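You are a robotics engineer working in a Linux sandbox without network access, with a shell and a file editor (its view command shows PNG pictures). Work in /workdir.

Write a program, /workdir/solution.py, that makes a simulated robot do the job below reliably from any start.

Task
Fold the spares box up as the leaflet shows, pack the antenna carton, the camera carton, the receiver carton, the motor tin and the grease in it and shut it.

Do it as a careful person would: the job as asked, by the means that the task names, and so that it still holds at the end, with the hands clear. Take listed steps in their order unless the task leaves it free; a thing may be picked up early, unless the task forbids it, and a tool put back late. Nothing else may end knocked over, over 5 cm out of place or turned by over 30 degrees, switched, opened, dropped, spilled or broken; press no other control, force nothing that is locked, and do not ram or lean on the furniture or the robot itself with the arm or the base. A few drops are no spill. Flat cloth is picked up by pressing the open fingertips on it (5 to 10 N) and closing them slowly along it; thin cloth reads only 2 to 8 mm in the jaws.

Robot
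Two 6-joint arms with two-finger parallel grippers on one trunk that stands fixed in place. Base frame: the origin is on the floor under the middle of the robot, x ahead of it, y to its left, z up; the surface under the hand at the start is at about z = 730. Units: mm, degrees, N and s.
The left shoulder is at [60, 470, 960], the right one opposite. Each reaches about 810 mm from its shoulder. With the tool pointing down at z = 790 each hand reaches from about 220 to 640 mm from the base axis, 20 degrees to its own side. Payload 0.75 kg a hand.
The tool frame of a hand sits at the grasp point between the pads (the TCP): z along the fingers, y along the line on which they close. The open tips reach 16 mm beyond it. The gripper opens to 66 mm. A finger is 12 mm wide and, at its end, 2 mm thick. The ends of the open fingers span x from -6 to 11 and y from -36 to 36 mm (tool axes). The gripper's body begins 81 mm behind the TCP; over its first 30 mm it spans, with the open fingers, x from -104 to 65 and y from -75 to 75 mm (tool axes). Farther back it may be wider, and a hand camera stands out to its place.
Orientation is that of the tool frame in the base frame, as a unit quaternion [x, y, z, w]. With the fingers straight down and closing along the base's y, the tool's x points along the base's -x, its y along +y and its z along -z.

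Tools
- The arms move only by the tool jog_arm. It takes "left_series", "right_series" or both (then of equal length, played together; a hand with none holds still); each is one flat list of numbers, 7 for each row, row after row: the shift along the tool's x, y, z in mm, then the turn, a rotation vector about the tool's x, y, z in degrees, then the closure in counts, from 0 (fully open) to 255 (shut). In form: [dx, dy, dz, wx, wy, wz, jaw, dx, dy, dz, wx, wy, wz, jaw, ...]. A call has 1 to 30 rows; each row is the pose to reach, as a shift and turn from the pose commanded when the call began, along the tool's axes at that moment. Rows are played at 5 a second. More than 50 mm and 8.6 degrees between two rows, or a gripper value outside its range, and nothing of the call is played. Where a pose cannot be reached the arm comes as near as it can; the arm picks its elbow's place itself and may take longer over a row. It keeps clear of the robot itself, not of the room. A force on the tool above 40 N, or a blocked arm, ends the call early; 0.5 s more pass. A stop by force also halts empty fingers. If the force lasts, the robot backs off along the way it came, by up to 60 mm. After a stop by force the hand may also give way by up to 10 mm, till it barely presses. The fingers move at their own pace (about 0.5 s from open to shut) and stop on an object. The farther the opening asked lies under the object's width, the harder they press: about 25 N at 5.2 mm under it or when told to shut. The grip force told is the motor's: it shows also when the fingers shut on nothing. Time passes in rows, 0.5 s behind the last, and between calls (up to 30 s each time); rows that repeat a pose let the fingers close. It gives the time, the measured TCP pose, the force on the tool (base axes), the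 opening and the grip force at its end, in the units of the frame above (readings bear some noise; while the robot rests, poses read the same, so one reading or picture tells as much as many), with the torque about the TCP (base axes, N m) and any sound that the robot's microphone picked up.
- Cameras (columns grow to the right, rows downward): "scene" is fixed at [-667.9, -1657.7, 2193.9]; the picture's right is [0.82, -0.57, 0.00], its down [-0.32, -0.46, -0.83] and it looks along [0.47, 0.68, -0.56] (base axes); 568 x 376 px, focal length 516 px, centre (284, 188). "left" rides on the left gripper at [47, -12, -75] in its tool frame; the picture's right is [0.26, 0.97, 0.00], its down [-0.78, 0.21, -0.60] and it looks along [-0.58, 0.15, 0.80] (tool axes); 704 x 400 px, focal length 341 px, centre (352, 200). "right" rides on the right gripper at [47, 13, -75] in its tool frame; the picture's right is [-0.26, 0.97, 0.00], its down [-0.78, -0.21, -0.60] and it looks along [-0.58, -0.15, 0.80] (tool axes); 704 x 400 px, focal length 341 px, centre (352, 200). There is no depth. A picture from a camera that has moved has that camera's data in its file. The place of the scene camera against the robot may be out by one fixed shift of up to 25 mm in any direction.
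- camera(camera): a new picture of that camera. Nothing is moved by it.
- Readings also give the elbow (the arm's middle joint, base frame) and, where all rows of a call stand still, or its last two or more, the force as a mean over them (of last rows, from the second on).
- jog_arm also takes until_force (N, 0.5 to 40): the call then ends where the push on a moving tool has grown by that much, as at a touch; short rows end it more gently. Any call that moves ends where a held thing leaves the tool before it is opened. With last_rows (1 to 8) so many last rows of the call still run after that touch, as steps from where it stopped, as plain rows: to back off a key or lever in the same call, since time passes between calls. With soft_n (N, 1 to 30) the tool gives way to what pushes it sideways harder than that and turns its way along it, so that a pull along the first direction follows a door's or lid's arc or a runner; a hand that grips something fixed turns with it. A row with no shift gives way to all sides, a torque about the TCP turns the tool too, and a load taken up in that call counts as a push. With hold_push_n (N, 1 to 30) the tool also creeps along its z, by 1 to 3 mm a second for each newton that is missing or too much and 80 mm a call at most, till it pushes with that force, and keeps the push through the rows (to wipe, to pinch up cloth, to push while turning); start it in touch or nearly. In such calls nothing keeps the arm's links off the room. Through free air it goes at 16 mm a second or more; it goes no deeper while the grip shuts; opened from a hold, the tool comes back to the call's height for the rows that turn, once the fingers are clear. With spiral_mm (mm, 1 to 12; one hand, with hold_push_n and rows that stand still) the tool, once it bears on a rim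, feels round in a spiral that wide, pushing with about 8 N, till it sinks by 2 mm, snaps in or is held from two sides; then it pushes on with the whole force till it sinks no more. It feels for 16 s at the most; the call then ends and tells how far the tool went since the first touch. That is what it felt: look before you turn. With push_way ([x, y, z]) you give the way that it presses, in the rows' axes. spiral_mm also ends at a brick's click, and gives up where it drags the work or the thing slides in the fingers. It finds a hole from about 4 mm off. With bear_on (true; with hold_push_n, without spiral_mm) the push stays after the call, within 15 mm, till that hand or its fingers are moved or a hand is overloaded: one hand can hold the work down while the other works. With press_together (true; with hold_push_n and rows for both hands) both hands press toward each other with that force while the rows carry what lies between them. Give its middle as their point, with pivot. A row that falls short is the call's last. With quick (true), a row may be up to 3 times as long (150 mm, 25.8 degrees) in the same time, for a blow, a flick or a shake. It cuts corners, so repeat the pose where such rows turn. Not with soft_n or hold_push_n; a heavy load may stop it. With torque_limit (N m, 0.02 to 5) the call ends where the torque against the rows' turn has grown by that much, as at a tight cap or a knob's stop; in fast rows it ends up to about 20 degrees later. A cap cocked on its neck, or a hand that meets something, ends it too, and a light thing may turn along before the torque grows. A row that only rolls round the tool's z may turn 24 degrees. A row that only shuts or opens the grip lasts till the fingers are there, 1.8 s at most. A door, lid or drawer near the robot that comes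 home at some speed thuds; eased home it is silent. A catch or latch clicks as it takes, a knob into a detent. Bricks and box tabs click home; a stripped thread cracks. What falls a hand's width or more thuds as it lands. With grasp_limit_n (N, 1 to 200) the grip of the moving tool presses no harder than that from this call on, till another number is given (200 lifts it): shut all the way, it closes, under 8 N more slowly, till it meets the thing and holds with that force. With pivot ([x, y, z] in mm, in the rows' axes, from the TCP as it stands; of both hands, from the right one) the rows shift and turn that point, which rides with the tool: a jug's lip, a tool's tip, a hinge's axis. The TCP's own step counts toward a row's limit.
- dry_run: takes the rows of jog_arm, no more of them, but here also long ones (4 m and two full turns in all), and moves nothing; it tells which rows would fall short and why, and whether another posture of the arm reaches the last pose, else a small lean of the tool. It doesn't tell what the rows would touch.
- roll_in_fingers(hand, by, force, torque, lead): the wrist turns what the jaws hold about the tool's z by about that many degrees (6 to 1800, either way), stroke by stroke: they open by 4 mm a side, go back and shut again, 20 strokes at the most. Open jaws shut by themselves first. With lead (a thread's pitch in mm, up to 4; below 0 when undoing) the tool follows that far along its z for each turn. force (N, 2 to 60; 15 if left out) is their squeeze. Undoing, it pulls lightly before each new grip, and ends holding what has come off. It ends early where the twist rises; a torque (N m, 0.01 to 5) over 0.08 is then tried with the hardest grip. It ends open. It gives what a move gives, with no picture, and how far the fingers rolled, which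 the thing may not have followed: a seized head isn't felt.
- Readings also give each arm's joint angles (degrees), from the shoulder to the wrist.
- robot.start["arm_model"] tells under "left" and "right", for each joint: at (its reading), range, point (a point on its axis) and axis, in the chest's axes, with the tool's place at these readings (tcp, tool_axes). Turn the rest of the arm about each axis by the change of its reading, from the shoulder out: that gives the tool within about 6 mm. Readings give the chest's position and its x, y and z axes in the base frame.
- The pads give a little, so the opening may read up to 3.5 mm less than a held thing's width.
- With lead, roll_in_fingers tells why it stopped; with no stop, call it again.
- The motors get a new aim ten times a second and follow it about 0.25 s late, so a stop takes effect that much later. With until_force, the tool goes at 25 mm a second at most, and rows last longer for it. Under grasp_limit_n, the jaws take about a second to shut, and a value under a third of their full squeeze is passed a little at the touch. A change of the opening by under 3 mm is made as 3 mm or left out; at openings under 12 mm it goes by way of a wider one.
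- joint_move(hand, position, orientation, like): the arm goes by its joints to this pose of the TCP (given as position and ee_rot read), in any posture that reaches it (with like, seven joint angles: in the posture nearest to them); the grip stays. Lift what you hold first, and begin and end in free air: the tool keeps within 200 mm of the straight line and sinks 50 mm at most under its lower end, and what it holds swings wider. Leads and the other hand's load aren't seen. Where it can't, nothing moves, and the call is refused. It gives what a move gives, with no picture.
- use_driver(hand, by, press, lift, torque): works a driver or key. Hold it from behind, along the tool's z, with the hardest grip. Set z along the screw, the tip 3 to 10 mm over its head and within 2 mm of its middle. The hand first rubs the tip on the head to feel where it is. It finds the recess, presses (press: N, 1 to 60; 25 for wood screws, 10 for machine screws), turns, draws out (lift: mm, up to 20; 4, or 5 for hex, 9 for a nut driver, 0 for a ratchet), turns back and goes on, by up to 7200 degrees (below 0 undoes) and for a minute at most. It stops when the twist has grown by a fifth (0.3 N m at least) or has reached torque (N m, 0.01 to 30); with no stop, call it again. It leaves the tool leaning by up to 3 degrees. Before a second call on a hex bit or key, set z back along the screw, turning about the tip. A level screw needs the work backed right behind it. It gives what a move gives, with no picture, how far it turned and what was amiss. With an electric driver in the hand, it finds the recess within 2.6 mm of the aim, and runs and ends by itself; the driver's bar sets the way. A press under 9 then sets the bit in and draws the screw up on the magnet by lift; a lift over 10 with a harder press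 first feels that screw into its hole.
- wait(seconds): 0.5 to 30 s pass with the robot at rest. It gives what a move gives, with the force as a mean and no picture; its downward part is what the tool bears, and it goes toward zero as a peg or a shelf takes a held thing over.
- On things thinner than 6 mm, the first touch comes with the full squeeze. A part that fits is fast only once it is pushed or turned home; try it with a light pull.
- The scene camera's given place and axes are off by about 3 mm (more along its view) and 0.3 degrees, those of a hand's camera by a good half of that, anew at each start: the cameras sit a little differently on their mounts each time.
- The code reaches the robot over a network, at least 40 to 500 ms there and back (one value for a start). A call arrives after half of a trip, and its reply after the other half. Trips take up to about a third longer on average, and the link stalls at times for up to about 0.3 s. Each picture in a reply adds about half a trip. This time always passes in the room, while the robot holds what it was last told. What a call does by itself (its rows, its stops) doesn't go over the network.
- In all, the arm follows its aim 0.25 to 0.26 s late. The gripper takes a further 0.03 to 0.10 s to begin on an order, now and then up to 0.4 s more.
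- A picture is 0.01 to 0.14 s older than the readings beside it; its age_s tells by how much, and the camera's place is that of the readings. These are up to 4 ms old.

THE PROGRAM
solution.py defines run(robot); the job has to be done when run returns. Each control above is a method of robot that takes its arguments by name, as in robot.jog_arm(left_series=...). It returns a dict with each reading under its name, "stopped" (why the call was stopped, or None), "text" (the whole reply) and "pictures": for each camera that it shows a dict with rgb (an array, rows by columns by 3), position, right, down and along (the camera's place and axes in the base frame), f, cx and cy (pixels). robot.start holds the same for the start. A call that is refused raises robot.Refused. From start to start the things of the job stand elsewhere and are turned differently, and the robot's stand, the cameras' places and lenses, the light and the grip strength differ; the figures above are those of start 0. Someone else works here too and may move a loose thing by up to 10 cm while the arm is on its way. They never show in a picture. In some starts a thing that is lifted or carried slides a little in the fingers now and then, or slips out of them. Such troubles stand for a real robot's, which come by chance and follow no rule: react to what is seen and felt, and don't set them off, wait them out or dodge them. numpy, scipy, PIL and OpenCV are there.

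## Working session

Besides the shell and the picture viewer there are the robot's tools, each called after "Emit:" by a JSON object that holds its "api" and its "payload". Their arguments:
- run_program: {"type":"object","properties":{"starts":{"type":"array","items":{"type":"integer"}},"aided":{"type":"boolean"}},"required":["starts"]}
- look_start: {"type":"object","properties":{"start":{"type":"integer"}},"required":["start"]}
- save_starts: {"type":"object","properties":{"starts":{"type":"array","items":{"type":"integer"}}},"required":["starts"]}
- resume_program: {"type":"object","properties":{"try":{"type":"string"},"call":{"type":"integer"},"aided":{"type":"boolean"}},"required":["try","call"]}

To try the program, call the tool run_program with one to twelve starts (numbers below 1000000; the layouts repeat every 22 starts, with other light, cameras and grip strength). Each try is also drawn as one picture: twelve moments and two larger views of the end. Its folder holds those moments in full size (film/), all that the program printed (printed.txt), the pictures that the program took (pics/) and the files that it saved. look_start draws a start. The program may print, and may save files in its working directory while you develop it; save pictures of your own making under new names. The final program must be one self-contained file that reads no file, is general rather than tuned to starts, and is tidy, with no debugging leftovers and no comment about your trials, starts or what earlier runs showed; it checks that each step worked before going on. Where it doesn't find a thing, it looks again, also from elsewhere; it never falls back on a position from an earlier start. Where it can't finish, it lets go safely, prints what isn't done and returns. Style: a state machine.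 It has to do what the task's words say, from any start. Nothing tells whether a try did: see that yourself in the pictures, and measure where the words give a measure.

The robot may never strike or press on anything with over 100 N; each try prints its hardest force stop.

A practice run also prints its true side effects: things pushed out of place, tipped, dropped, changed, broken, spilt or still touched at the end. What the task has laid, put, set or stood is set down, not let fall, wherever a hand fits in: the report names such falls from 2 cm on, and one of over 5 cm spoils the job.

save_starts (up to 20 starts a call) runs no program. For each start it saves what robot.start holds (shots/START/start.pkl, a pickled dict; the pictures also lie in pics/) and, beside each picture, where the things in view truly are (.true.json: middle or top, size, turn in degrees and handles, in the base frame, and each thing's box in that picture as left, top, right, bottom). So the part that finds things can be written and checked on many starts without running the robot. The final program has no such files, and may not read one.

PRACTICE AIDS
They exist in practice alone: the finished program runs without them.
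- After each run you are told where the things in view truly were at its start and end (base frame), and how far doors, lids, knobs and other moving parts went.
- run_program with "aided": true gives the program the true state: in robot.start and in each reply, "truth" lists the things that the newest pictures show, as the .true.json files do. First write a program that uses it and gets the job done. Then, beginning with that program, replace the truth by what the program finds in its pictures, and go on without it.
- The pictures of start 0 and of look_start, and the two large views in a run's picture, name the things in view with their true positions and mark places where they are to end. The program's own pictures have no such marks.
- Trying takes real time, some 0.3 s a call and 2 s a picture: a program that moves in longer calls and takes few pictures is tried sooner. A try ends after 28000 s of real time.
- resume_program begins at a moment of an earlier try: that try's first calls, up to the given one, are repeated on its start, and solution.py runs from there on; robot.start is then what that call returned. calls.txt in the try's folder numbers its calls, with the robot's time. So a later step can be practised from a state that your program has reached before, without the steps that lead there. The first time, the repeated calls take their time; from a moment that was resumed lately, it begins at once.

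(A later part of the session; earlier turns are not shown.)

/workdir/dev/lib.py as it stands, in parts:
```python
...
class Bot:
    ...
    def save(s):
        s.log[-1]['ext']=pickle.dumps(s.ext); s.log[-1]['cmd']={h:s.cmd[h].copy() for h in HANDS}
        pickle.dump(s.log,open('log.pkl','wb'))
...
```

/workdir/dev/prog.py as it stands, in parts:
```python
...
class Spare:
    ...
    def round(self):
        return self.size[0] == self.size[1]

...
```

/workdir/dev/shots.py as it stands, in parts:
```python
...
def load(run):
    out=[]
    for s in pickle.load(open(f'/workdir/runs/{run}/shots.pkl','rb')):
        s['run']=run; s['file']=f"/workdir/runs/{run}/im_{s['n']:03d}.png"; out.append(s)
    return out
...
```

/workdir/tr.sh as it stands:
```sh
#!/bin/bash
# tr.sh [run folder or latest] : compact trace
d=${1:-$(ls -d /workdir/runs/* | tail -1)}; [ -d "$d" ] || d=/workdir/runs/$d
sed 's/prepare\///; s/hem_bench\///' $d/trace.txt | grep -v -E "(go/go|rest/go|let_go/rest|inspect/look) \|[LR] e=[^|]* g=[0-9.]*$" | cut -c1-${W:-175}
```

View /workdir/runs/066_start20/film.png

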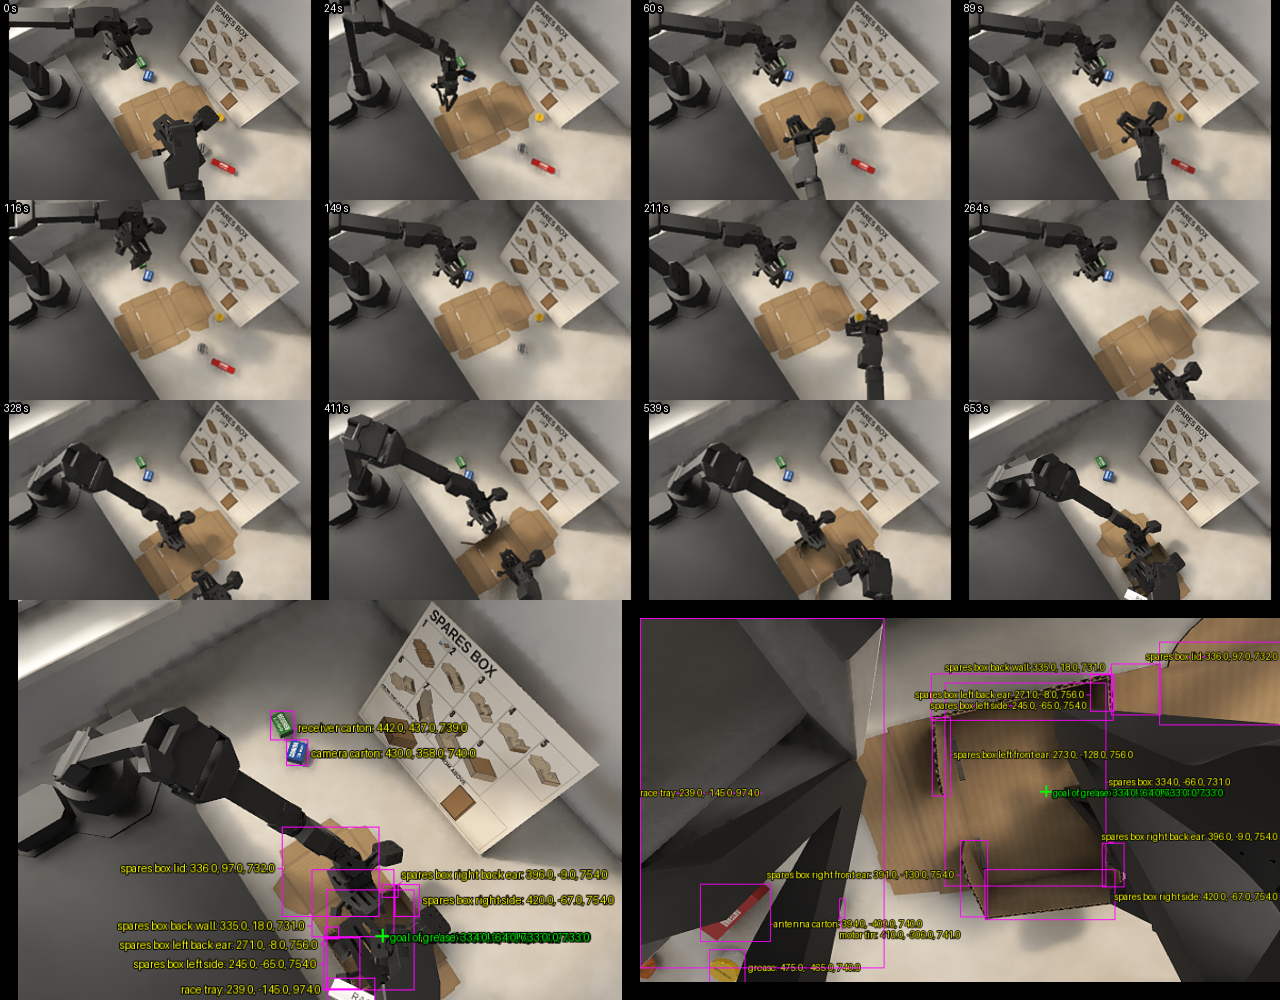

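```bash
cd /workdir; W=200 ./tr.sh 066_start20 | tail -42; grep -n -i "tray" runs/066_start20/trace.txt | head -5; grep -i -o "race tray[^;]*" runs/066_start20/*.txt | head; ls runs/066_start20 runs/066_start20/film; python - <<'E'
import json,glob
for s in range(22):
    out=set()
    for f in glob.glob(f'/workdir/shots/{s}/**/*.true.json',recursive=True):
        d=json.load(open(f))
        L=d if isinstance(d,list) else d.get('things',d)
        for t in L:
            if 'tray' in t.get('name',''): out.add((tuple(round(x) for x in t.get('middle',t.get('top'))),t.get('turn'), tuple(t.get('size',()))))
    print(s,out)
E
```

```text
#249 608s bring/carry |R e=[1.9 0.7 -1.5] F=[1 2 -4] g=29.7
  #251 fit trust=0.991 0.0s err=[0.8 0.0 0.6] LBE:98/92 RBE:97/92
#256 623s raise_front/prepare |L e=[1.4 -1.7 0.7] F=[-2 3 16] g=0.0
#257 624s press/press |L e=[1.4 -1.7 0.6] F=[-1 3 20] g=0.0
#258 625s press/press |L e=[1.5 -1.7 0.5] F=[-1 4 22] g=0.0
#259 626s press/press |L e=[1.5 -1.7 0.4] F=[-2 2 28] g=0.0
  #261 fit trust=0.990 0.0s err=[-0.5 0.2 0.6] LBE:98/92 RBE:97/92
#265 636s raise_front/pry/push_on |L e=[1.7 -2.0 0.3] F=[-3 11 30] g=0.0 |R e=[3.4 2.2 7.7] F=[-3 -13 29] g=65.4
#266 643s raise_front/pry/push_on |L e=[1.5 -2.1 0.5] F=[-1 6 28] g=0.0 |R e=[-15.6 -4.3 -33.8] F=[4 5 -6] g=65.1
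#267 647s raise_front/pry/push_on |L e=[1.6 -2.2 0.5] F=[-1 6 29] g=0.0 |R e=[-14.7 7.3 -8.3] F=[3 3 -6] g=65.1
#268 650s raise_front/pry/push_on |L e=[1.6 -2.1 0.4] F=[-3 4 30] g=0.0 |R e=[-8.2 -4.7 -10.3] F=[6 4 -4] g=65.1
== HEM 1 at call 268
Traceback (most recent call last):
  File "/workdir/dev/harness.py", line 126, in run
    try: job.run()
         ~~~~~~~^^
  File "solution.py", line 1775, in run
    self.step()
    ~~~~~~~~~^^
  File "/workdir/dev/harness.py", line 124, in step
    step0(self)
    ~~~~~^^^^^^
  File "solution.py", line 1755, in step
    self.state = getattr(self, self.state.name.lower())()
                 ~~~~~~~~~~~~~~~~~~~~~~~~~~~~~~~~~~~~~~^^
  File "solution.py", line 1682, in hem
    self.box.inspect()
    ~~~~~~~~~~~~~~~~^^
  File "solution.py", line 983, in inspect
    result = measure(picture, place, self.guesses, self.moved)
  File "/workdir/dev/harness.py", line 84, in measure
    t0=time.process_time(); f=measure0(*a); o=f"  #{S['n']} fit trust={f.trust:.3f} {time.process_time()-t0:.1f}s"
                              ~~~~~~~~^^^^
  File "solution.py", line 712, in measure
    trust = picture.agreement(best.pose, best.angles) * (best.found > 50 and best.share > 0.5)
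            ~~~~~~~~~~~~~~~~~^^^^^^^^^^^^^^^^^^^^^^^^
  File "solution.py", line 637, in agreement
    contents = self.silhouette([apply(pose, CONTENTS)] * (angles["front wall"] > 80 > angles["back wall"]))
                               ~~~~~~~~~~~~~~~~~~~~~~~~^~~~~~~~~~~~~~~~~~~~~~~~~~~~~~~~~~~~~~~~~~~~~~~~~~~
TypeError: can't multiply sequence by non-int of type 'numpy.bool'

END HEM t=653 CAL1 CLE4 SID3 EAR7 HEM2
runs/066_start20:
calls.txt
ckpt.pkl
film
film.png
im_005.png
im_007.png
im_009.png
im_011.png
im_013.png
im_015.png
im_018.png
im_020.png
im_023.png
im_025.png
im_027.png
im_029.png
im_031.png
im_033.png
im_036.png
im_039.png
im_041.png
im_044.png
im_046.png
im_049.png
im_051.png
im_053.png
im_065.png
im_067.png
im_079.png
im_081.png
im_093.png
im_096.png
im_110.png
im_121.png
im_130.png
im_153.png
im_162.png
im_185.png
im_192.png
im_200.png
im_208.png
im_216.png
im_224.png
im_231.png
im_241.png
im_251.png
im_261.png
im_270.png
joints.pkl
pics
printed.txt
shots.pkl
solution.py
trace.txt

runs/066_start20/film:
00_0s.png
01_24s.png
02_60s.png
03_89s.png
04_116s.png
05_149s.png
06_211s.png
07_264s.png
08_328s.png
09_411s.png
10_539s.png
11_653s.png
0 set()
1 set()
2 set()
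3 set()
4 set()
5 set()
6 set()
7 set()
8 set()
9 set()
10 set()
11 set()
12 set()
13 set()
14 set()
15 set()
16 set()
17 set()
18 set()
19 set()
20 set()
21 set()
```

```bash
cd /workdir; cat src/3_box.py
```

```text
class Cameras:
    """Points the hand cameras and takes their pictures."""

    ATTITUDES = ((15, 0), (15, 15), (30, 0), (30, 15), (0, 0), (0, 15), (-15, 15), (-15, 30), (-30, 30))

    def __init__(self, rig):
        self.rig, self.white = rig, {}
        self.mounts = {name: self.mount(name, rig.robot.start["pictures"][name]) for name in SIGN}

    def mount(self, name, shot):
        axes = Rotation.from_matrix(np.column_stack([shot["right"], shot["down"], shot["along"]]))
        return inverse(self.rig.hands[name].reading) @ frame(shot["position"], axes.as_rotvec(degrees=True))

    def viewpoint(self, name, target, height, yaw=0, attitudes=ATTITUDES):
        """A tool pose, this high over the table, from which the target (x, y) is in the middle of the picture."""
        arm = self.rig.hands[name].arm
        for tilt, lean in attitudes:
            pose = rx(-SIGN[name] * lean) @ rz(SIGN[name] * yaw) @ ry(tilt) @ DOWN
            along, eye = (pose @ self.mounts[name])[:3, 2:].T
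            pose[:3, 3] = (*target[:2], TABLE) - eye + along * (height + eye[2]) / along[2]
            lowest = apply(pose, np.vstack(HAND_SOLIDS + finger_solids(66)))[:, 2].min()
            if pose[0, 3] > 180 and lowest > TABLE + 50 and arm.room([pose, raised(pose, -25)]) > 10:
                return pose
        return None

    def take(self, name):
        shot = self.rig.call("camera", camera=name)["pictures"][name]
        hand, other = self.rig.hands[name], self.rig.hands[OTHER[name]]
        self.mounts[name] = self.mount(name, shot)
        blockers = [apply(hand.pose, solid) for solid in finger_solids(hand.gap)]
        blockers += [apply(other.pose, solid) for solid in finger_solids(other.gap) + HAND_SOLIDS]
        blockers.append(block((0, STAND_FRONT), (-560, 560), (STAND_BOTTOM, STAND_TOP)))
        lens = shot["f"], np.array([shot["cx"], shot["cy"]]) - 0.5, shot["rgb"].shape[:2]
        picture = Picture(hand.arm.camera(hand.joints, self.mounts[name]), lens, blockers, shot["rgb"], self.white.get(name))
        self.white[name] = picture.white
        return picture

    def look(self, name, target, height=190, yaw=0, attitudes=ATTITUDES):
        """A picture of a place on the table; None if the hand cannot get it into view."""
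        pose = self.viewpoint(name, target, height, yaw, attitudes)
        if pose is None:
            return None
        self.rig.play({name: self.rig.route(name, Way(pose, 66), 130)}, step=35, turn=8, dwell=1, free=True)
        return self.take(name)


# ------------------------------------------------------------------------------------------------ folding the box

SIDES_PLACE, HEM_PLACE = on_table(324, 0, 0), on_table(330, -62, 90)
WINGS_PLACE, PACKING_PLACE = on_table(470, 0, 180), on_table(330, -28, 90)
HEM = ("front wall", "wall top", "inner wall")
LID = ("back wall", "lid", "flap")


def over_panels(*panels, behind=0.0):
    """The point (y, z) reached from a crease along panels given as (fold, length), and so far behind the last."""
    angles = np.cumsum([fold for fold, _ in panels])
    along = sum(length * ray(angle) for angle, (_, length) in zip(angles, panels))
    return (0, CARD / 2) + along - behind * ray(angles[-1] + 90)


class Box:
    """What is known of the box, and the ways to measure, move and hold it."""

    # Where a hand looks from to calibrate its arm: u of the target, height, yaw, tilt and lean.
    POSTURES = ((40, 280, 0, 15, 0), (130, 110, 0, -15, 30), (190, 100, -40, 0, 0), (-50, 110, -120, 0, 30),
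                (-50, 110, 0, 30, 45), (60, 110, 160, 15, 45), (-50, 140, 160, 30, -10),
                (90, 150, -90, 15, 15), (120, 150, 110, 15, 30), (60, 170, 30, 30, 20))
    SURE, LIKELY = 0.94, 0.85

    def __init__(self, rig, cameras):
        self.rig, self.cameras = rig, cameras
        self.pose, self.folds = None, dict.fromkeys(list(MODEL.panels)[1:], 0.0)
        self.guesses, self.moved, self.picture = [], (), None
        self.watch, self.hold = ("left", 40, 0), None

    def find(self):
        """The flat card's rough pose, from the first place where a camera sees enough of it."""
        for name, target in (("left", (420, 90)), ("right", (420, 40)), ("left", (420, 260)), ("right", (420, -180))):
            self.rig.rest(OTHER[name])
            picture = self.cameras.look(name, target, 300)
            pose = search(picture, self.folds, range(-180, 180, 8))
            fit = align(picture, pose, self.folds, [], UNCALIBRATED)
            if fit.found > 100 and fit.share > 0.6:
                return on_table(*fit.pose[:2, 3], yaw_of(fit.pose))
        raise Trouble("the flat box is not to be seen")

    def calibrate(self):
        """Measures the flat card from several postures of each arm, and fits the arms' errors to that."""
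        arms = {name: hand.arm for name, hand in self.rig.hands.items()}
        pose, sightings = self.find(), []
        for name, hand in self.rig.hands.items():
            self.rig.rest(OTHER[name])
            earlier = len(sightings)
            for u, height, yaw, tilt, lean in self.POSTURES:
                if len(sightings) == earlier + 7:
                    break
                attitudes = [(tilt - less, lean + more) for less, more in product((0, 12, 24), (0, 12, 24))]
                picture = self.cameras.look(name, apply(pose, (u, 0, 0)), height, yaw, attitudes)
                if picture is None:
                    continue
                fit = align(picture, pose, self.folds, [], UNCALIBRATED, (40, 24, 12, 6, 3, 3))
                if fit.share < 0.85:
                    guess = search(picture, self.folds, yaw_of(pose) + np.arange(-16, 17, 8))
                    fit = max(fit, align(picture, guess, self.folds, [], UNCALIBRATED), key=lambda each: each.found)
                if fit.found > 50 and fit.share > 0.7:
                    sightings.append(Sighting(name, hand.joints, self.cameras.mounts[name],
                                              inverse(picture.camera) @ fit.pose, fit.information))
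                    pose, misfit = calibrate(arms, sightings, pose)
                    if misfit > 150:
                        raise Trouble("the box did not lie still")
            if len(sightings) < earlier + 5:
                raise Trouble(f"the {name} camera saw too little of the box")
        self.pose = pose

    def expect(self, *outcomes, certain=False):
        """Notes how the creases may stand next, likeliest first. Unless certain, they may also differ or stay as they are."""
        self.guesses = [{**self.folds, **outcome} for outcome in outcomes] + [self.folds] * (not certain)
        self.moved = () if certain else sorted({name for outcome in outcomes for name in outcome})

    def inspect(self):
        """Measures the box's pose and creases, if anything has touched it; searches if it is not where it was."""
        if not self.guesses:
            return
        name, u, v = self.watch
        place, results = self.pose, []
        for height, yaw, part in ((190, 0, 1), (260, -20, 0.5), (330, 15, 0), (220, 0, 0.6)):
            picture = self.cameras.look(name, apply(place, (u * part, v * part, 0)), height, yaw)
            if picture is None:
                continue
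            result = measure(picture, place, self.guesses, self.moved)
            for angles in self.guesses:
                if result.trust < self.SURE:
                    pose = search(picture, angles, yaw_of(place) + np.arange(-96, 97, 8))
                    creases = [crease for crease in angles if angles[crease] or crease in self.moved]
                    result = max(result, measure(picture, pose, [angles], creases), key=lambda each: each.trust)
            results.append(result)
            if result.trust > self.SURE and apart(result.pose, place)[0] < 45:
                break
            place = result.pose if result.trust > self.LIKELY else place
        else:
            results.sort(key=lambda each: each.trust)
        if not results or results[-1].trust < self.LIKELY:
            raise Trouble("the box does not look as it should")
        _, self.pose, self.folds, self.picture = results[-1]
        self.guesses, self.moved = [], ()

    def bench(self, name, u, v):
        """A hand's bench at a point of the box, with the box's axes that come nearest to the robot's."""
        return Bench(self.rig, name, self.pose @ at(u, v, 0) @ rz(-90 * round(yaw_of(self.pose) / 90)))

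    def is_at(self, place, slack=1):
        shift, turn = apart(self.pose, place)
        return shift < 9 * slack and turn < 4 * slack

    def let_go(self):
        if self.hold:
            self.hold = None
            self.guesses = self.guesses or [self.folds]
        self.rig.rest(*sorted(SIGN, key=lambda name: -self.rig.hands[name].pose[2, 3]))

    def bring(self, place):
        for _ in range(4):
            if self.is_at(place):
                return
            self.let_go()
            self.expect()
            walls = [name for name in SIGN if self.folds[name + " side"] > 70]
            if walls:
                self.carry(place, walls)
            else:
                self.drag(place)
            self.rig.rest(OTHER[self.watch[0]])
            self.inspect()
        if not self.is_at(place, 2):
            raise Trouble("the box cannot be moved to its place")

    def drag(self, place):
        """Slides the flat card with the fingertips of both hands."""
        poses, paths = glide(self.pose, place), {}
        for name, hand in self.rig.hands.items():
            choices = [[at(*apply(pose, (u, v * SIGN[name], CARD))) @ rx(-SIGN[name] * lean) @ DOWN @ FINGERTIPS
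                        for pose in poses] for (u, v), lean in product(((0, 108), (45, 75), (-35, 75)), (10, 20, 30, 38))]
            paths[name] = max(choices, key=lambda path, arm=hand.arm: min(arm.room(path, 0), 14))
        for name, path in paths.items():
            self.rig.go(name, Way(raised(path[0], 10), 0), exact=False)
        self.rig.play({name: [Way(path[0], 0)] for name, path in paths.items()}, step=4)
        pulls = {}
        for name, path in paths.items():
            self.rig.press(name, [Way(path[0], 0, (0, 0, -force)) for force in (3, 6, 9)], 12)
            down, along = self.rig.hands[name].aim.force, (path[-1] - path[0])[:3, 3]
            pull = down + 3 * along / (np.linalg.norm(along) + 3)
            pulls[name] = [Way(pose, 0, pull) for pose in path] + [Way(path[-1], 0, down)]
        self.rig.play(pulls, step=10)
        self.rig.play({name: [Way(hand.pose, 0), Way(raised(hand.pose, 12), 0), Way(raised(hand.pose, 60), 0)]
                       for name, hand in self.rig.hands.items()}, step=12)
        self.pose = place

    def carry(self, place, walls):
        """Takes the box by one of its standing sides and slides it."""
        poses = glide(self.pose, place)
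        choices = [(name, [pose @ at(0, SIDE_V * SIGN[wall], 28) @ rz(turn) @ DOWN @ FINGERTIPS for pose in poses])
                   for name in SIGN for wall in walls for turn in (0, 180)]
        name, path = max(choices, key=lambda choice: self.rig.hands[choice[0]].arm.room(choice[1], 36))
        self.rig.go(name, Way(raised(path[0], 30), 36), clear=100)
        self.rig.play({name: [Way(path[0], 36)] + [Way(path[0], 0)] * 4}, step=10)
        if self.rig.hands[name].gap > 1.0:
            self.pose = place
            self.rig.play({name: [Way(pose, 0) for pose in path[1:]]}, step=15, turn=6)
        end = self.rig.hands[name].aim.pose
        self.rig.play({name: [Way(end, 30), Way(end, 30), Way(raised(end, 60), 30)]}, step=12)

    def prepare(self, place, worker, watch, hold):
        """Has the box at its place, held by the other hand at (u, v, lean, force) and measured by the worker's camera."""
        self.watch = worker, *watch
        if self.hold == (worker, hold) and self.is_at(place, 2.5) and self.rig.hands[worker].sent_is_known:
            return
        self.bring(place)
        self.let_go()
        u, v, lean, force = hold
        bench = self.bench(OTHER[worker], u, v)
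        self.hold = worker, hold
        self.expect()
        bench.go(bench.tips((0, 13), lean, 0))
        bench.play(bench.tips((0, CARD), lean, 0), bench.tips((0, CARD), lean, 0, (0, 7 - force)), step=4)
        bench.press([bench.tips((0, CARD), lean, 0, (0, -force - more)) for more in (-3.5, 0, 3.5)], force + 6)
        self.inspect()
        if apart(self.bench(OTHER[worker], u, v).pose, bench.pose)[0] > 12 or not self.is_at(place, 2.5):
            raise Trouble("the box has moved")


class Folder:
    """The folds. Card springs back, so each crease is taken well past the angle at which it is to stay."""

    def __init__(self, rig, box):
        self.rig, self.box = rig, box

    def pry(self, bench, reach, gap, lean, push, lift):
        """Slowly raises a flat panel by the friction of a finger pushed against its edge. Tells whether it came along."""
        holder = self.rig.hands[OTHER[bench.hand.name]]
        held, top = holder.aim, 42

        def push_on(keys, step):
            ways = [bench.outer(point, lean + more, gap, force) for point, more, force in keys]
            braces = [Way(held.pose, held.gap, held.force - np.multiply(way.force, (0.6, 0.6, 0))) for way in ways]
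            self.rig.play({bench.hand.name: ways, holder.name: braces}, step=step)

        start = -reach - 9
        bench.go(bench.outer((start, 50), lean, gap), bench.outer((start, 6), lean, gap))
        bench.press([bench.outer((start, z), lean, gap) for z in (2.5, 0.5, -1.5, -3, -4.5)], 9)
        bench.pose = raised(bench.pose, np.clip(bench.outer_place()[1], -3, 2.5))
        bench.hand.aim = bench.outer((start, 0), lean, gap)
        push_on([((start + 3, 0), 0, (0, -2)), *(((-reach, 0), 0, (force, -3)) for force in (2, 4, 7, push))], 3)
        edge = bench.outer_place()[0]
        bench.hand.aim = bench.outer((edge, 0), lean, gap, (push, -3))
        crease = np.array([edge + reach, 0])
        under = crease[0] > 10
        if not under:
            push_on([(crease + reach * ray(a), a / 4, lift * min(a / 20, 1) * ray(a + 90)
                      - push * np.interp(a, (25, 45), (1, 0.7)) * ray(a))
                     for a in top * np.linspace(0, 1, 14 + reach // 3) ** 1.25], 5)
        end, lean = bench.outer_place(), lean + (0 if under else top / 4)
        bench.hand.settle()
        push_on([(point, 0, (0, 0)) for point in (end, end + (-8, 2), (start - 6, end[1] + 2))], 8)
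        return under or np.linalg.norm(end - crease - reach * ray(top)) < 6 + reach / 30

    def sweep(self, bench, reach, radii, top, force, leans, gaps):
        """Pushes a raised panel over from behind; the distance from its crease, the lean and the opening change on the way."""
        def way(angle, share=1):
            radius = np.interp(angle, (0, 30, 70, 140, 156), (reach - 2, reach - 9, radii[0], *radii))
            gap = np.interp(angle, (100, 150), gaps)
            push = share * force * np.interp(angle, (10, 90, 180), (0, 0.8, 1.3)) * ray(angle + 90)
            y, z = over_panels((angle, radius), behind=1.5 if gap else 3.5)
            return bench.outer((y, max(z, 4)), np.interp(angle, (30, 110), leans), gap, push)

        free = min(top, 144)
        bench.go(bench.outer((-reach - 14, 22), leans[0], gaps[0]), bench.outer((-reach - 9, 4), leans[0], gaps[0]), clear=0)
        bench.play(*(way(angle) for angle in (*range(2, free, 6), free)), step=5, dwell=2)
        bench.press([way(angle) for angle in range(free + 4, top + 1, 4)], 25)
        clear = [bench.outer((-0.9 * reach, z), leans[1], gaps[0]) for z in (0.8 * reach, reach + 30)]
        bench.play(*(way(angle, 0) for angle in np.arange(min(top - 10, 150), top / 2, -12)), *clear, step=8)

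    def side(self, name):
        box = self.box
        box.prepare(SIDES_PLACE, name, (20, 50 * SIGN[name]), (0, -30 * SIGN[name], 27, 15))
        bench, side = box.bench(name, 0, SIDE_V * SIGN[name]), name + " side"
        box.expect({side: 86, name + " front ear": -38, name + " back ear": -38}, {side: 30})
        if box.folds[side] > 55 or self.pry(bench, 46, 66, 10, 14, 4.5):
            self.sweep(bench, 46, (33, 36), 172, 4, (30, 26), (66, 14))

    def ear(self, name, which):
        """Pinches an ear of a standing side from above and turns it inward."""
        box, end = self.box, 1 if which == "back" else -1
        box.prepare(SIDES_PLACE, name, (20, 50 * SIGN[name]), (0, -30 * SIGN[name], 27, 15))
        bench, ear = box.bench(name, end * EAR_U, SIDE_V * SIGN[name]), f"{name} {which} ear"
        side, start, top, rest = box.folds[name + " side"], box.folds[ear], 156, 85

        def pinch(angle, gap=0, height=27, side=84):
            place = at(0, 0, CARD / 2) @ rx(90 - side) @ rz(end * angle) @ at(end * 34, 0, height)
            return bench.way(place @ rz(90 - end * 90) @ DOWN @ FINGERTIPS, gap)

        box.expect({ear: 80})
        bench.go(pinch(start, 32, 75, side), pinch(start, 32, 52, side))
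        bench.play(pinch(start, 32, 27, side), *[pinch(start, 0, 27, side)] * 4, step=10)
        if bench.hand.gap < 1:
            rest = start
        else:
            bench.play(*(pinch(angle) for angle in (*np.arange(start, top, 8), top)), turn=8, dwell=1)
            bench.play(*(pinch(angle) for angle in np.linspace(top, rest, 10)), turn=8)
        bench.play(*[pinch(rest, 20, 27, side)] * 3, pinch(rest, 20, 80, side), step=12)

    def flatten_back_ear(self, name):
        """Squeezes a back ear against its side, so that it stays clear of the rising back wall. Tells if it was caught."""
        box = self.box
        box.prepare(SIDES_PLACE, name, (20, 50 * SIGN[name]), (0, -30 * SIGN[name], 27, 15))
        bench = box.bench(name, EAR_U, SIDE_V * SIGN[name])

        def finger(x, y, gap=66, height=24, lean=10):
            return bench.way(at(x, y, height) @ rx(lean) @ rz(180) @ DOWN @ FINGERTIPS @ at(0, gap / 2, 0), gap)

        box.expect({name + " back ear": 95})
        bench.go(finger(32, 24, height=80), finger(32, 24, height=52))
        bench.play(finger(30, 24), *(finger(*-38 * ray(angle) * (1, -1)) for angle in (55, 75, 95, 115, 135)),
                   finger(-28, 20, 40), finger(-28, 10, 16, lean=7), *[finger(-28, 4.5, 0, lean=4)] * 4, step=12)
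        caught = bench.hand.gap > 3.5
        bench.play(*[finger(-28, 20, 30)] * 2, finger(-28, 20, 30, 85), step=12)
        return caught

    def hem_bench(self, held_at=30):
        self.box.prepare(HEM_PLACE, "right", (-60, 0), (held_at, 0, 38, 17))
        return self.box.bench("right", -FRONT_U, 0)

    def raise_front(self):
        bench, front = self.hem_bench(), HEM[0]
        self.box.expect({front: 41}, {front: 12})
        if self.box.folds[front] > 15 or self.pry(bench, 97, 66, 10, 9, 3):
            self.sweep(bench, 97, (70, 70), 88, 2.5, (30, 22), (40, 40))

    def crease_wall_top(self):
        """Pinches the front panel just beyond the front wall and bends it there."""
        bench, start = self.hem_bench(), self.box.folds[HEM[0]]

        def pinch(front, top, gap=0, along=1):
            return bench.tips(over_panels((front, WALL), (top, along)), 90 - front - top, gap)

        self.box.expect(dict(zip(HEM, (30, 40, 0))))
        bench.go(pinch(start, 0, 30, 85), pinch(start, 0, 30, 62))
        bench.play(pinch(start, 0, 30), *[pinch(start, 0)] * 4, step=10)
        if bench.hand.gap < 1:
            return bench.play(*[pinch(start, 0, 30)] * 2, pinch(start, 0, 30, 85), step=12)
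        bench.play(*(pinch(*angles) for angles in tween([(start, 0), (14, 92)], 12)))
        return bench.play(pinch(31, 45), *[pinch(31, 45, 20)] * 2, pinch(31, 45, 20, 75))

    def roll_hem(self, bench):
        """Stands the front wall up and rolls the inner wall over the ears, till its tabs drag on the base."""
        def roll(front, top, inner, along, lean, gap, push, down, behind=2.5):
            point = over_panels((front, WALL), (top, WALL_TOP), (inner, along), behind=behind)
            return bench.inner(point, lean, gap, (push, -down))

        def shove(front, lean, behind=1.5):
            return bench.outer(over_panels((front, 38), behind=behind), lean, 46)

        start = [self.box.folds[name] for name in HEM]
        keys = [(*start, 26, 15, 54, 0, 0), (82, 55, 3, 26, 15, 54, 3, 0), (84, 75, 10, 26, 15, 54, 2, 5),
                (86, 80, 25, 27, 12, 52, 1, 8), (88, 82, 45, 30, 8, 46, 0, 6), (89, 85, 60, 35, 2, 36, 0, 3)]
        self.box.expect(dict(zip(HEM, (50, 53, 45))), dict(zip(HEM, (45, 50, 10))))
        if start[2] < 30:
            bench.go(roll(*keys[0], 28).raised(60), roll(*keys[0], 28))
            bench.play(*(roll(*key) for key in tween(keys[:2], 5) + tween(keys[1:], 2)[1:]), step=8)
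        else:
            bench.go(shove(start[0], 45, 25).raised(60), shove(start[0], 45, 25))
            bench.play(*(shove(*key) for key in tween([(start[0], 45), (88, 25)], 5)),
                       *(roll(*key) for key in ((88, 60, 55, 30, 12, 42, 0, 0), *keys[-2:])), step=8)

    def lock_hem(self):
        """Squeezes the hem shut and presses its tabs into their slots. Tells whether they clicked."""
        bench = self.hem_bench(48)

        def clamp(y, z, lean, gap, down=0):
            return bench.inner((y, z), lean, gap, (0, -down))

        self.roll_hem(bench)
        self.box.expect(dict(zip(HEM, (90, 90, 89))), dict(zip(HEM, (50, 53, 52))), certain=True)
        self.rig.heard = ""
        for _ in range(2):
            # Rocking the hand one way lifts the tabs over the base, rocking it back sets them into the slots.
            bench.insist(clamp(27, 8, -4, 30), clamp(27, 7, -7, 30), step=4, grasp_limit_n=200)
            squeeze = ((22, -7, 22), (16, -5, 14), (10, -3, 6), (6, -1, 0), (6, 1, 0), (5, -1, 0), (5, -4, 0))
            for y, lean, gap in squeeze:
                bench.insist(clamp(y, 7, lean, gap, 2), dwell=1)
            bench.insist(clamp(5, 7, -2, 0), dwell=3, grasp_limit_n=9)
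            bench.insist(*[clamp(5, 7, -2, 0, 18)] * 3, clamp(5, 7, -2, 0))
            if "click" in self.rig.heard:
                break
        bench.play(*[clamp(16, 8, 2, 24)] * 2, clamp(16, 62, 2, 24), step=8, grasp_limit_n=200)
        bench.play(*[clamp(7, 62, 0, 0)] * 2, clamp(7, 53, 0, 0), step=5)
        bench.play(clamp(7, 49, 0, 0), *[clamp(7, 49, 0, 0, 18)] * 2, clamp(7, 50, 0, 0), clamp(7, 70, 0, 0), step=5)
        return "click" in self.rig.heard

    def flap(self):
        box = self.box
        box.prepare(HEM_PLACE, "left", (275, 0), (172, 0, 41, 17))
        bench = box.bench("left", FLAP_U, 0)
        box.expect({"flap": 62}, {"flap": 20})
        if self.pry(bench, 37, 24, 13, 15, 6):
            self.sweep(bench, 37, (26.5, 26.5), 125, 7, (33, 45), (0, 0))

    def wing(self, side):
        box, name = self.box, side if abs(yaw_of(WINGS_PLACE)) < 90 else OTHER[side]
        box.prepare(WINGS_PLACE, name, (140, 45 * SIGN[side]), (170, -8 * SIGN[side], 34, 18))
        bench, wing = box.bench(name, WING_U, WING_V * SIGN[side]), side + " wing"
        box.expect({wing: 92}, {wing: 25})
        if box.folds[wing] > 55 or self.pry(bench, 39, 30, 13, 14, 5):
            self.sweep(bench, 38, (26.5, 27.5), 172, 5, (30, 28), (50, 14))

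    def back_the_box(self):
        """Sets the right fingertips on the front wall's upper edge, so that the box cannot slide away from its lid."""
        box = self.box
        if box.hold == "front" and box.is_at(PACKING_PLACE, 2.5):
            return
        box.bring(PACKING_PLACE)
        box.let_go()
        box.inspect()
        box.let_go()
        stop, box.hold = box.bench("right", -FRONT_U - CARD / 2, 0), "front"
        stop.go(stop.tips((-20, 90), 52, 8), stop.tips((-5, 54), 52, 8))
        stop.play(stop.tips((2.5, 45), 52, 8), stop.tips((2.5, 45), 52, 8, (1, -5)), step=4)
        stop.press([stop.tips((2.5, 45), 52, 8, (1, -force)) for force in (9, 13)], 18)

    def crease_back(self, bench):
        """Pulls the lid up by its flap, which bends the back wall's crease and leaves room for a finger."""
        flap = self.box.folds["flap"]

        def pinch(back, gap=0, along=13, bend=0, pull=0):
            point = over_panels((back, FLAP_U - BACK_U), (flap - bend, along))
            return bench.tips(point, 90 - back - flap + bend, gap, pull * (ray(back) + ray(back + 90) / 2))

        bench.go(pinch(0, 34, 75), pinch(0, 34, 45))
        bench.play(pinch(0, 34), *[pinch(0)] * 4, step=10)
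        rest = 24 * (bench.hand.gap > 1)
        if rest:
            bench.play(*(pinch(56 * share, bend=7 * share, pull=4) for share in np.linspace(0, 1, 13)[1:]), step=15)
            bench.play(*(pinch(back) for back in np.linspace(46, rest, 4)), step=15)
        bench.play(*[pinch(rest, 24)] * 2, pinch(rest, 24, 60), step=15)

    def raise_back(self):
        self.back_the_box()
        self.box.watch = "left", 110, 0
        self.box.expect({"back wall": 22, "lid": 2})
        self.crease_back(self.box.bench("left", BACK_U, 0))

    def shut(self):
        """The left hand stands the back wall up and swings the lid over while the right hand tucks the flap in."""
        box = self.box
        self.back_the_box()
        bench, front = box.bench("left", BACK_U, 0), box.bench("right", BACK_U, 0)
        back_wall, lid_length = LID_U - BACK_U, FLAP_U - LID_U

        def lift(back, lid, lean, force=0, along=98, gap=0, behind=2):
            point = over_panels((back, back_wall), (lid, along + 16), behind=behind) - 16 * ray(max(back + lid, 113 - lean))
            return bench.inner(point, lean, gap, force * ray(back + lid + 90))

        def clamp(lid, force, push):
            upper = over_panels((90, back_wall), (lid, 52), behind=2)
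            span = upper - (-2.5, 32)
            return bench.inner(upper, np.degrees(np.arctan2(span[1], span[0])), np.linalg.norm(span) - 2,
                               force * ray(lid + 180) + (push, 0))

        def tuck(lid, flap, force=0, behind=2):
            point = over_panels((90, back_wall), (lid, lid_length), (flap, 22), behind=behind)
            return front.outer(point * (-1, 1), 45, 0, force * ray(180 + lid + flap) * (-1, 1))

        box.watch = "left", 20, 0
        box.expect(*(dict(zip(LID, folds)) for folds in ((89, 91, 88), (45, 40, 65), (45, 15, 65), (88, 70, 65), (88, 83, 15))))
        bench.go(bench.tips((-200, 120), 40, 0), bench.tips((-182, 26), 52, 0), lift(14, 0, 52, behind=12), clear=130)
        keys = [(20, 2, 52, 0, 98, 0), (45, 10, 52, 1, 98, 0), (70, 12, 52, 1.5, 98, 0), (84, 14, 52, 2, 80, 30),
                (86, 22, 54, 3, 52, 64), (90, 45, 53, 4, 52, 64)]
        bench.play(*(lift(*key) for key in tween(keys, 3)[1:]), *(clamp(lid, 5, 4) for lid in (50, 55, 60, 64)), step=10)
        self.rig.play({"right": [front.hand.aim.slack(), front.outer((-142, 50), 50, 8), front.outer((-154, 75), 45, 0),
                                 tuck(64, 62, 0, 10)],
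                       "left": [clamp(64, 5, 1)]}, step=10)
        self.rig.play({"right": [tuck(64, 62), tuck(64, 85, 3), tuck(64, 110, 6), tuck(70, 108, 6), tuck(77, 102, 6)],
                       "left": [clamp(64, 5, 1), clamp(64, 5, 4), clamp(64, 5, 8), clamp(70, 5, 8), clamp(77, 6, 8)]}, step=6)
        self.rig.play({"right": [tuck(77, 90), tuck(77, 90, 0, 20)], "left": [clamp(77, 7, 4), clamp(77, 7, 3)]}, step=6)
        bench.play(clamp(84, 7, 3), clamp(90, 7, 3), step=6, dwell=2)
        bench.hand.settle()
        pose = bench.hand.pose
        bench.play(bench.hand.aim, *(Way(at(0, y, z) @ pose, 66) for y, z in ((12, 12), (60, 70))), step=8)
        box.let_go()
```

```bash
cd /workdir; ls shots/20 shots/20/* | head -20; grep -rl "race" shots/*/ 2>/dev/null | head -30; cat dev/v.py; python - <<'E'
from PIL import Image
ims=[Image.open(f'/workdir/runs/066_start20/im_{n}.png') for n in ('041','065','261','270')]
W=Image.new('RGB',(1408,800))
for i,im in enumerate(ims): W.paste(im,((i%2)*704,(i//2)*400))
W.save('/workdir/dev/v.png')
E
```

```text
shots/20/start.pkl

shots/20:
pics
start.pkl

shots/20/pics:
000_left.json
000_left.png
000_left.true.json
000_right.json
000_right.png
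000_right.true.json
000_scene.json
000_scene.png
000_scene.true.json
import sys,glob,cv2,numpy as np
# usage: v.py run [n ...] ; montage of hand/scene pictures, hand ones turned upright
run=glob.glob(f'/workdir/runs/{int(sys.argv[1]):03d}_*')[0]
a=sys.argv[2:]; sc=1.0; cols=2
if a and a[0].startswith('s='): sc=float(a.pop(0)[2:])
if a and a[0].startswith('c='): cols=int(a.pop(0)[2:])
fs=sorted(glob.glob(run+'/im_*.png'))
if a: fs=[f for n in a for f in fs if int(f.split('im_')[-1][:3])==int(n)]
else: fs=[f for f in fs if 'im_000' not in f]
ims=[]
for f in fs:
    im=cv2.imread(f)
    if 'scene' not in f: im=im[::-1,::-1]
    c=np.zeros((400,704,3),np.uint8); c[:im.shape[0],:im.shape[1]]=im
    c=cv2.resize(c,None,fx=sc,fy=sc,interpolation=cv2.INTER_AREA if sc<1 else cv2.INTER_CUBIC)
    cv2.putText(c,f.split('im_')[-1][:-4],(3,14),0,0.5,(0,255,255),1); ims.append(c)
cols=min(cols,len(ims))
while len(ims)%cols: ims.append(np.zeros_like(ims[0]))
cv2.imwrite('/workdir/dev/v.png',np.vstack([np.hstack(ims[i:i+cols]) for i in range(0,len(ims),cols)]))
```

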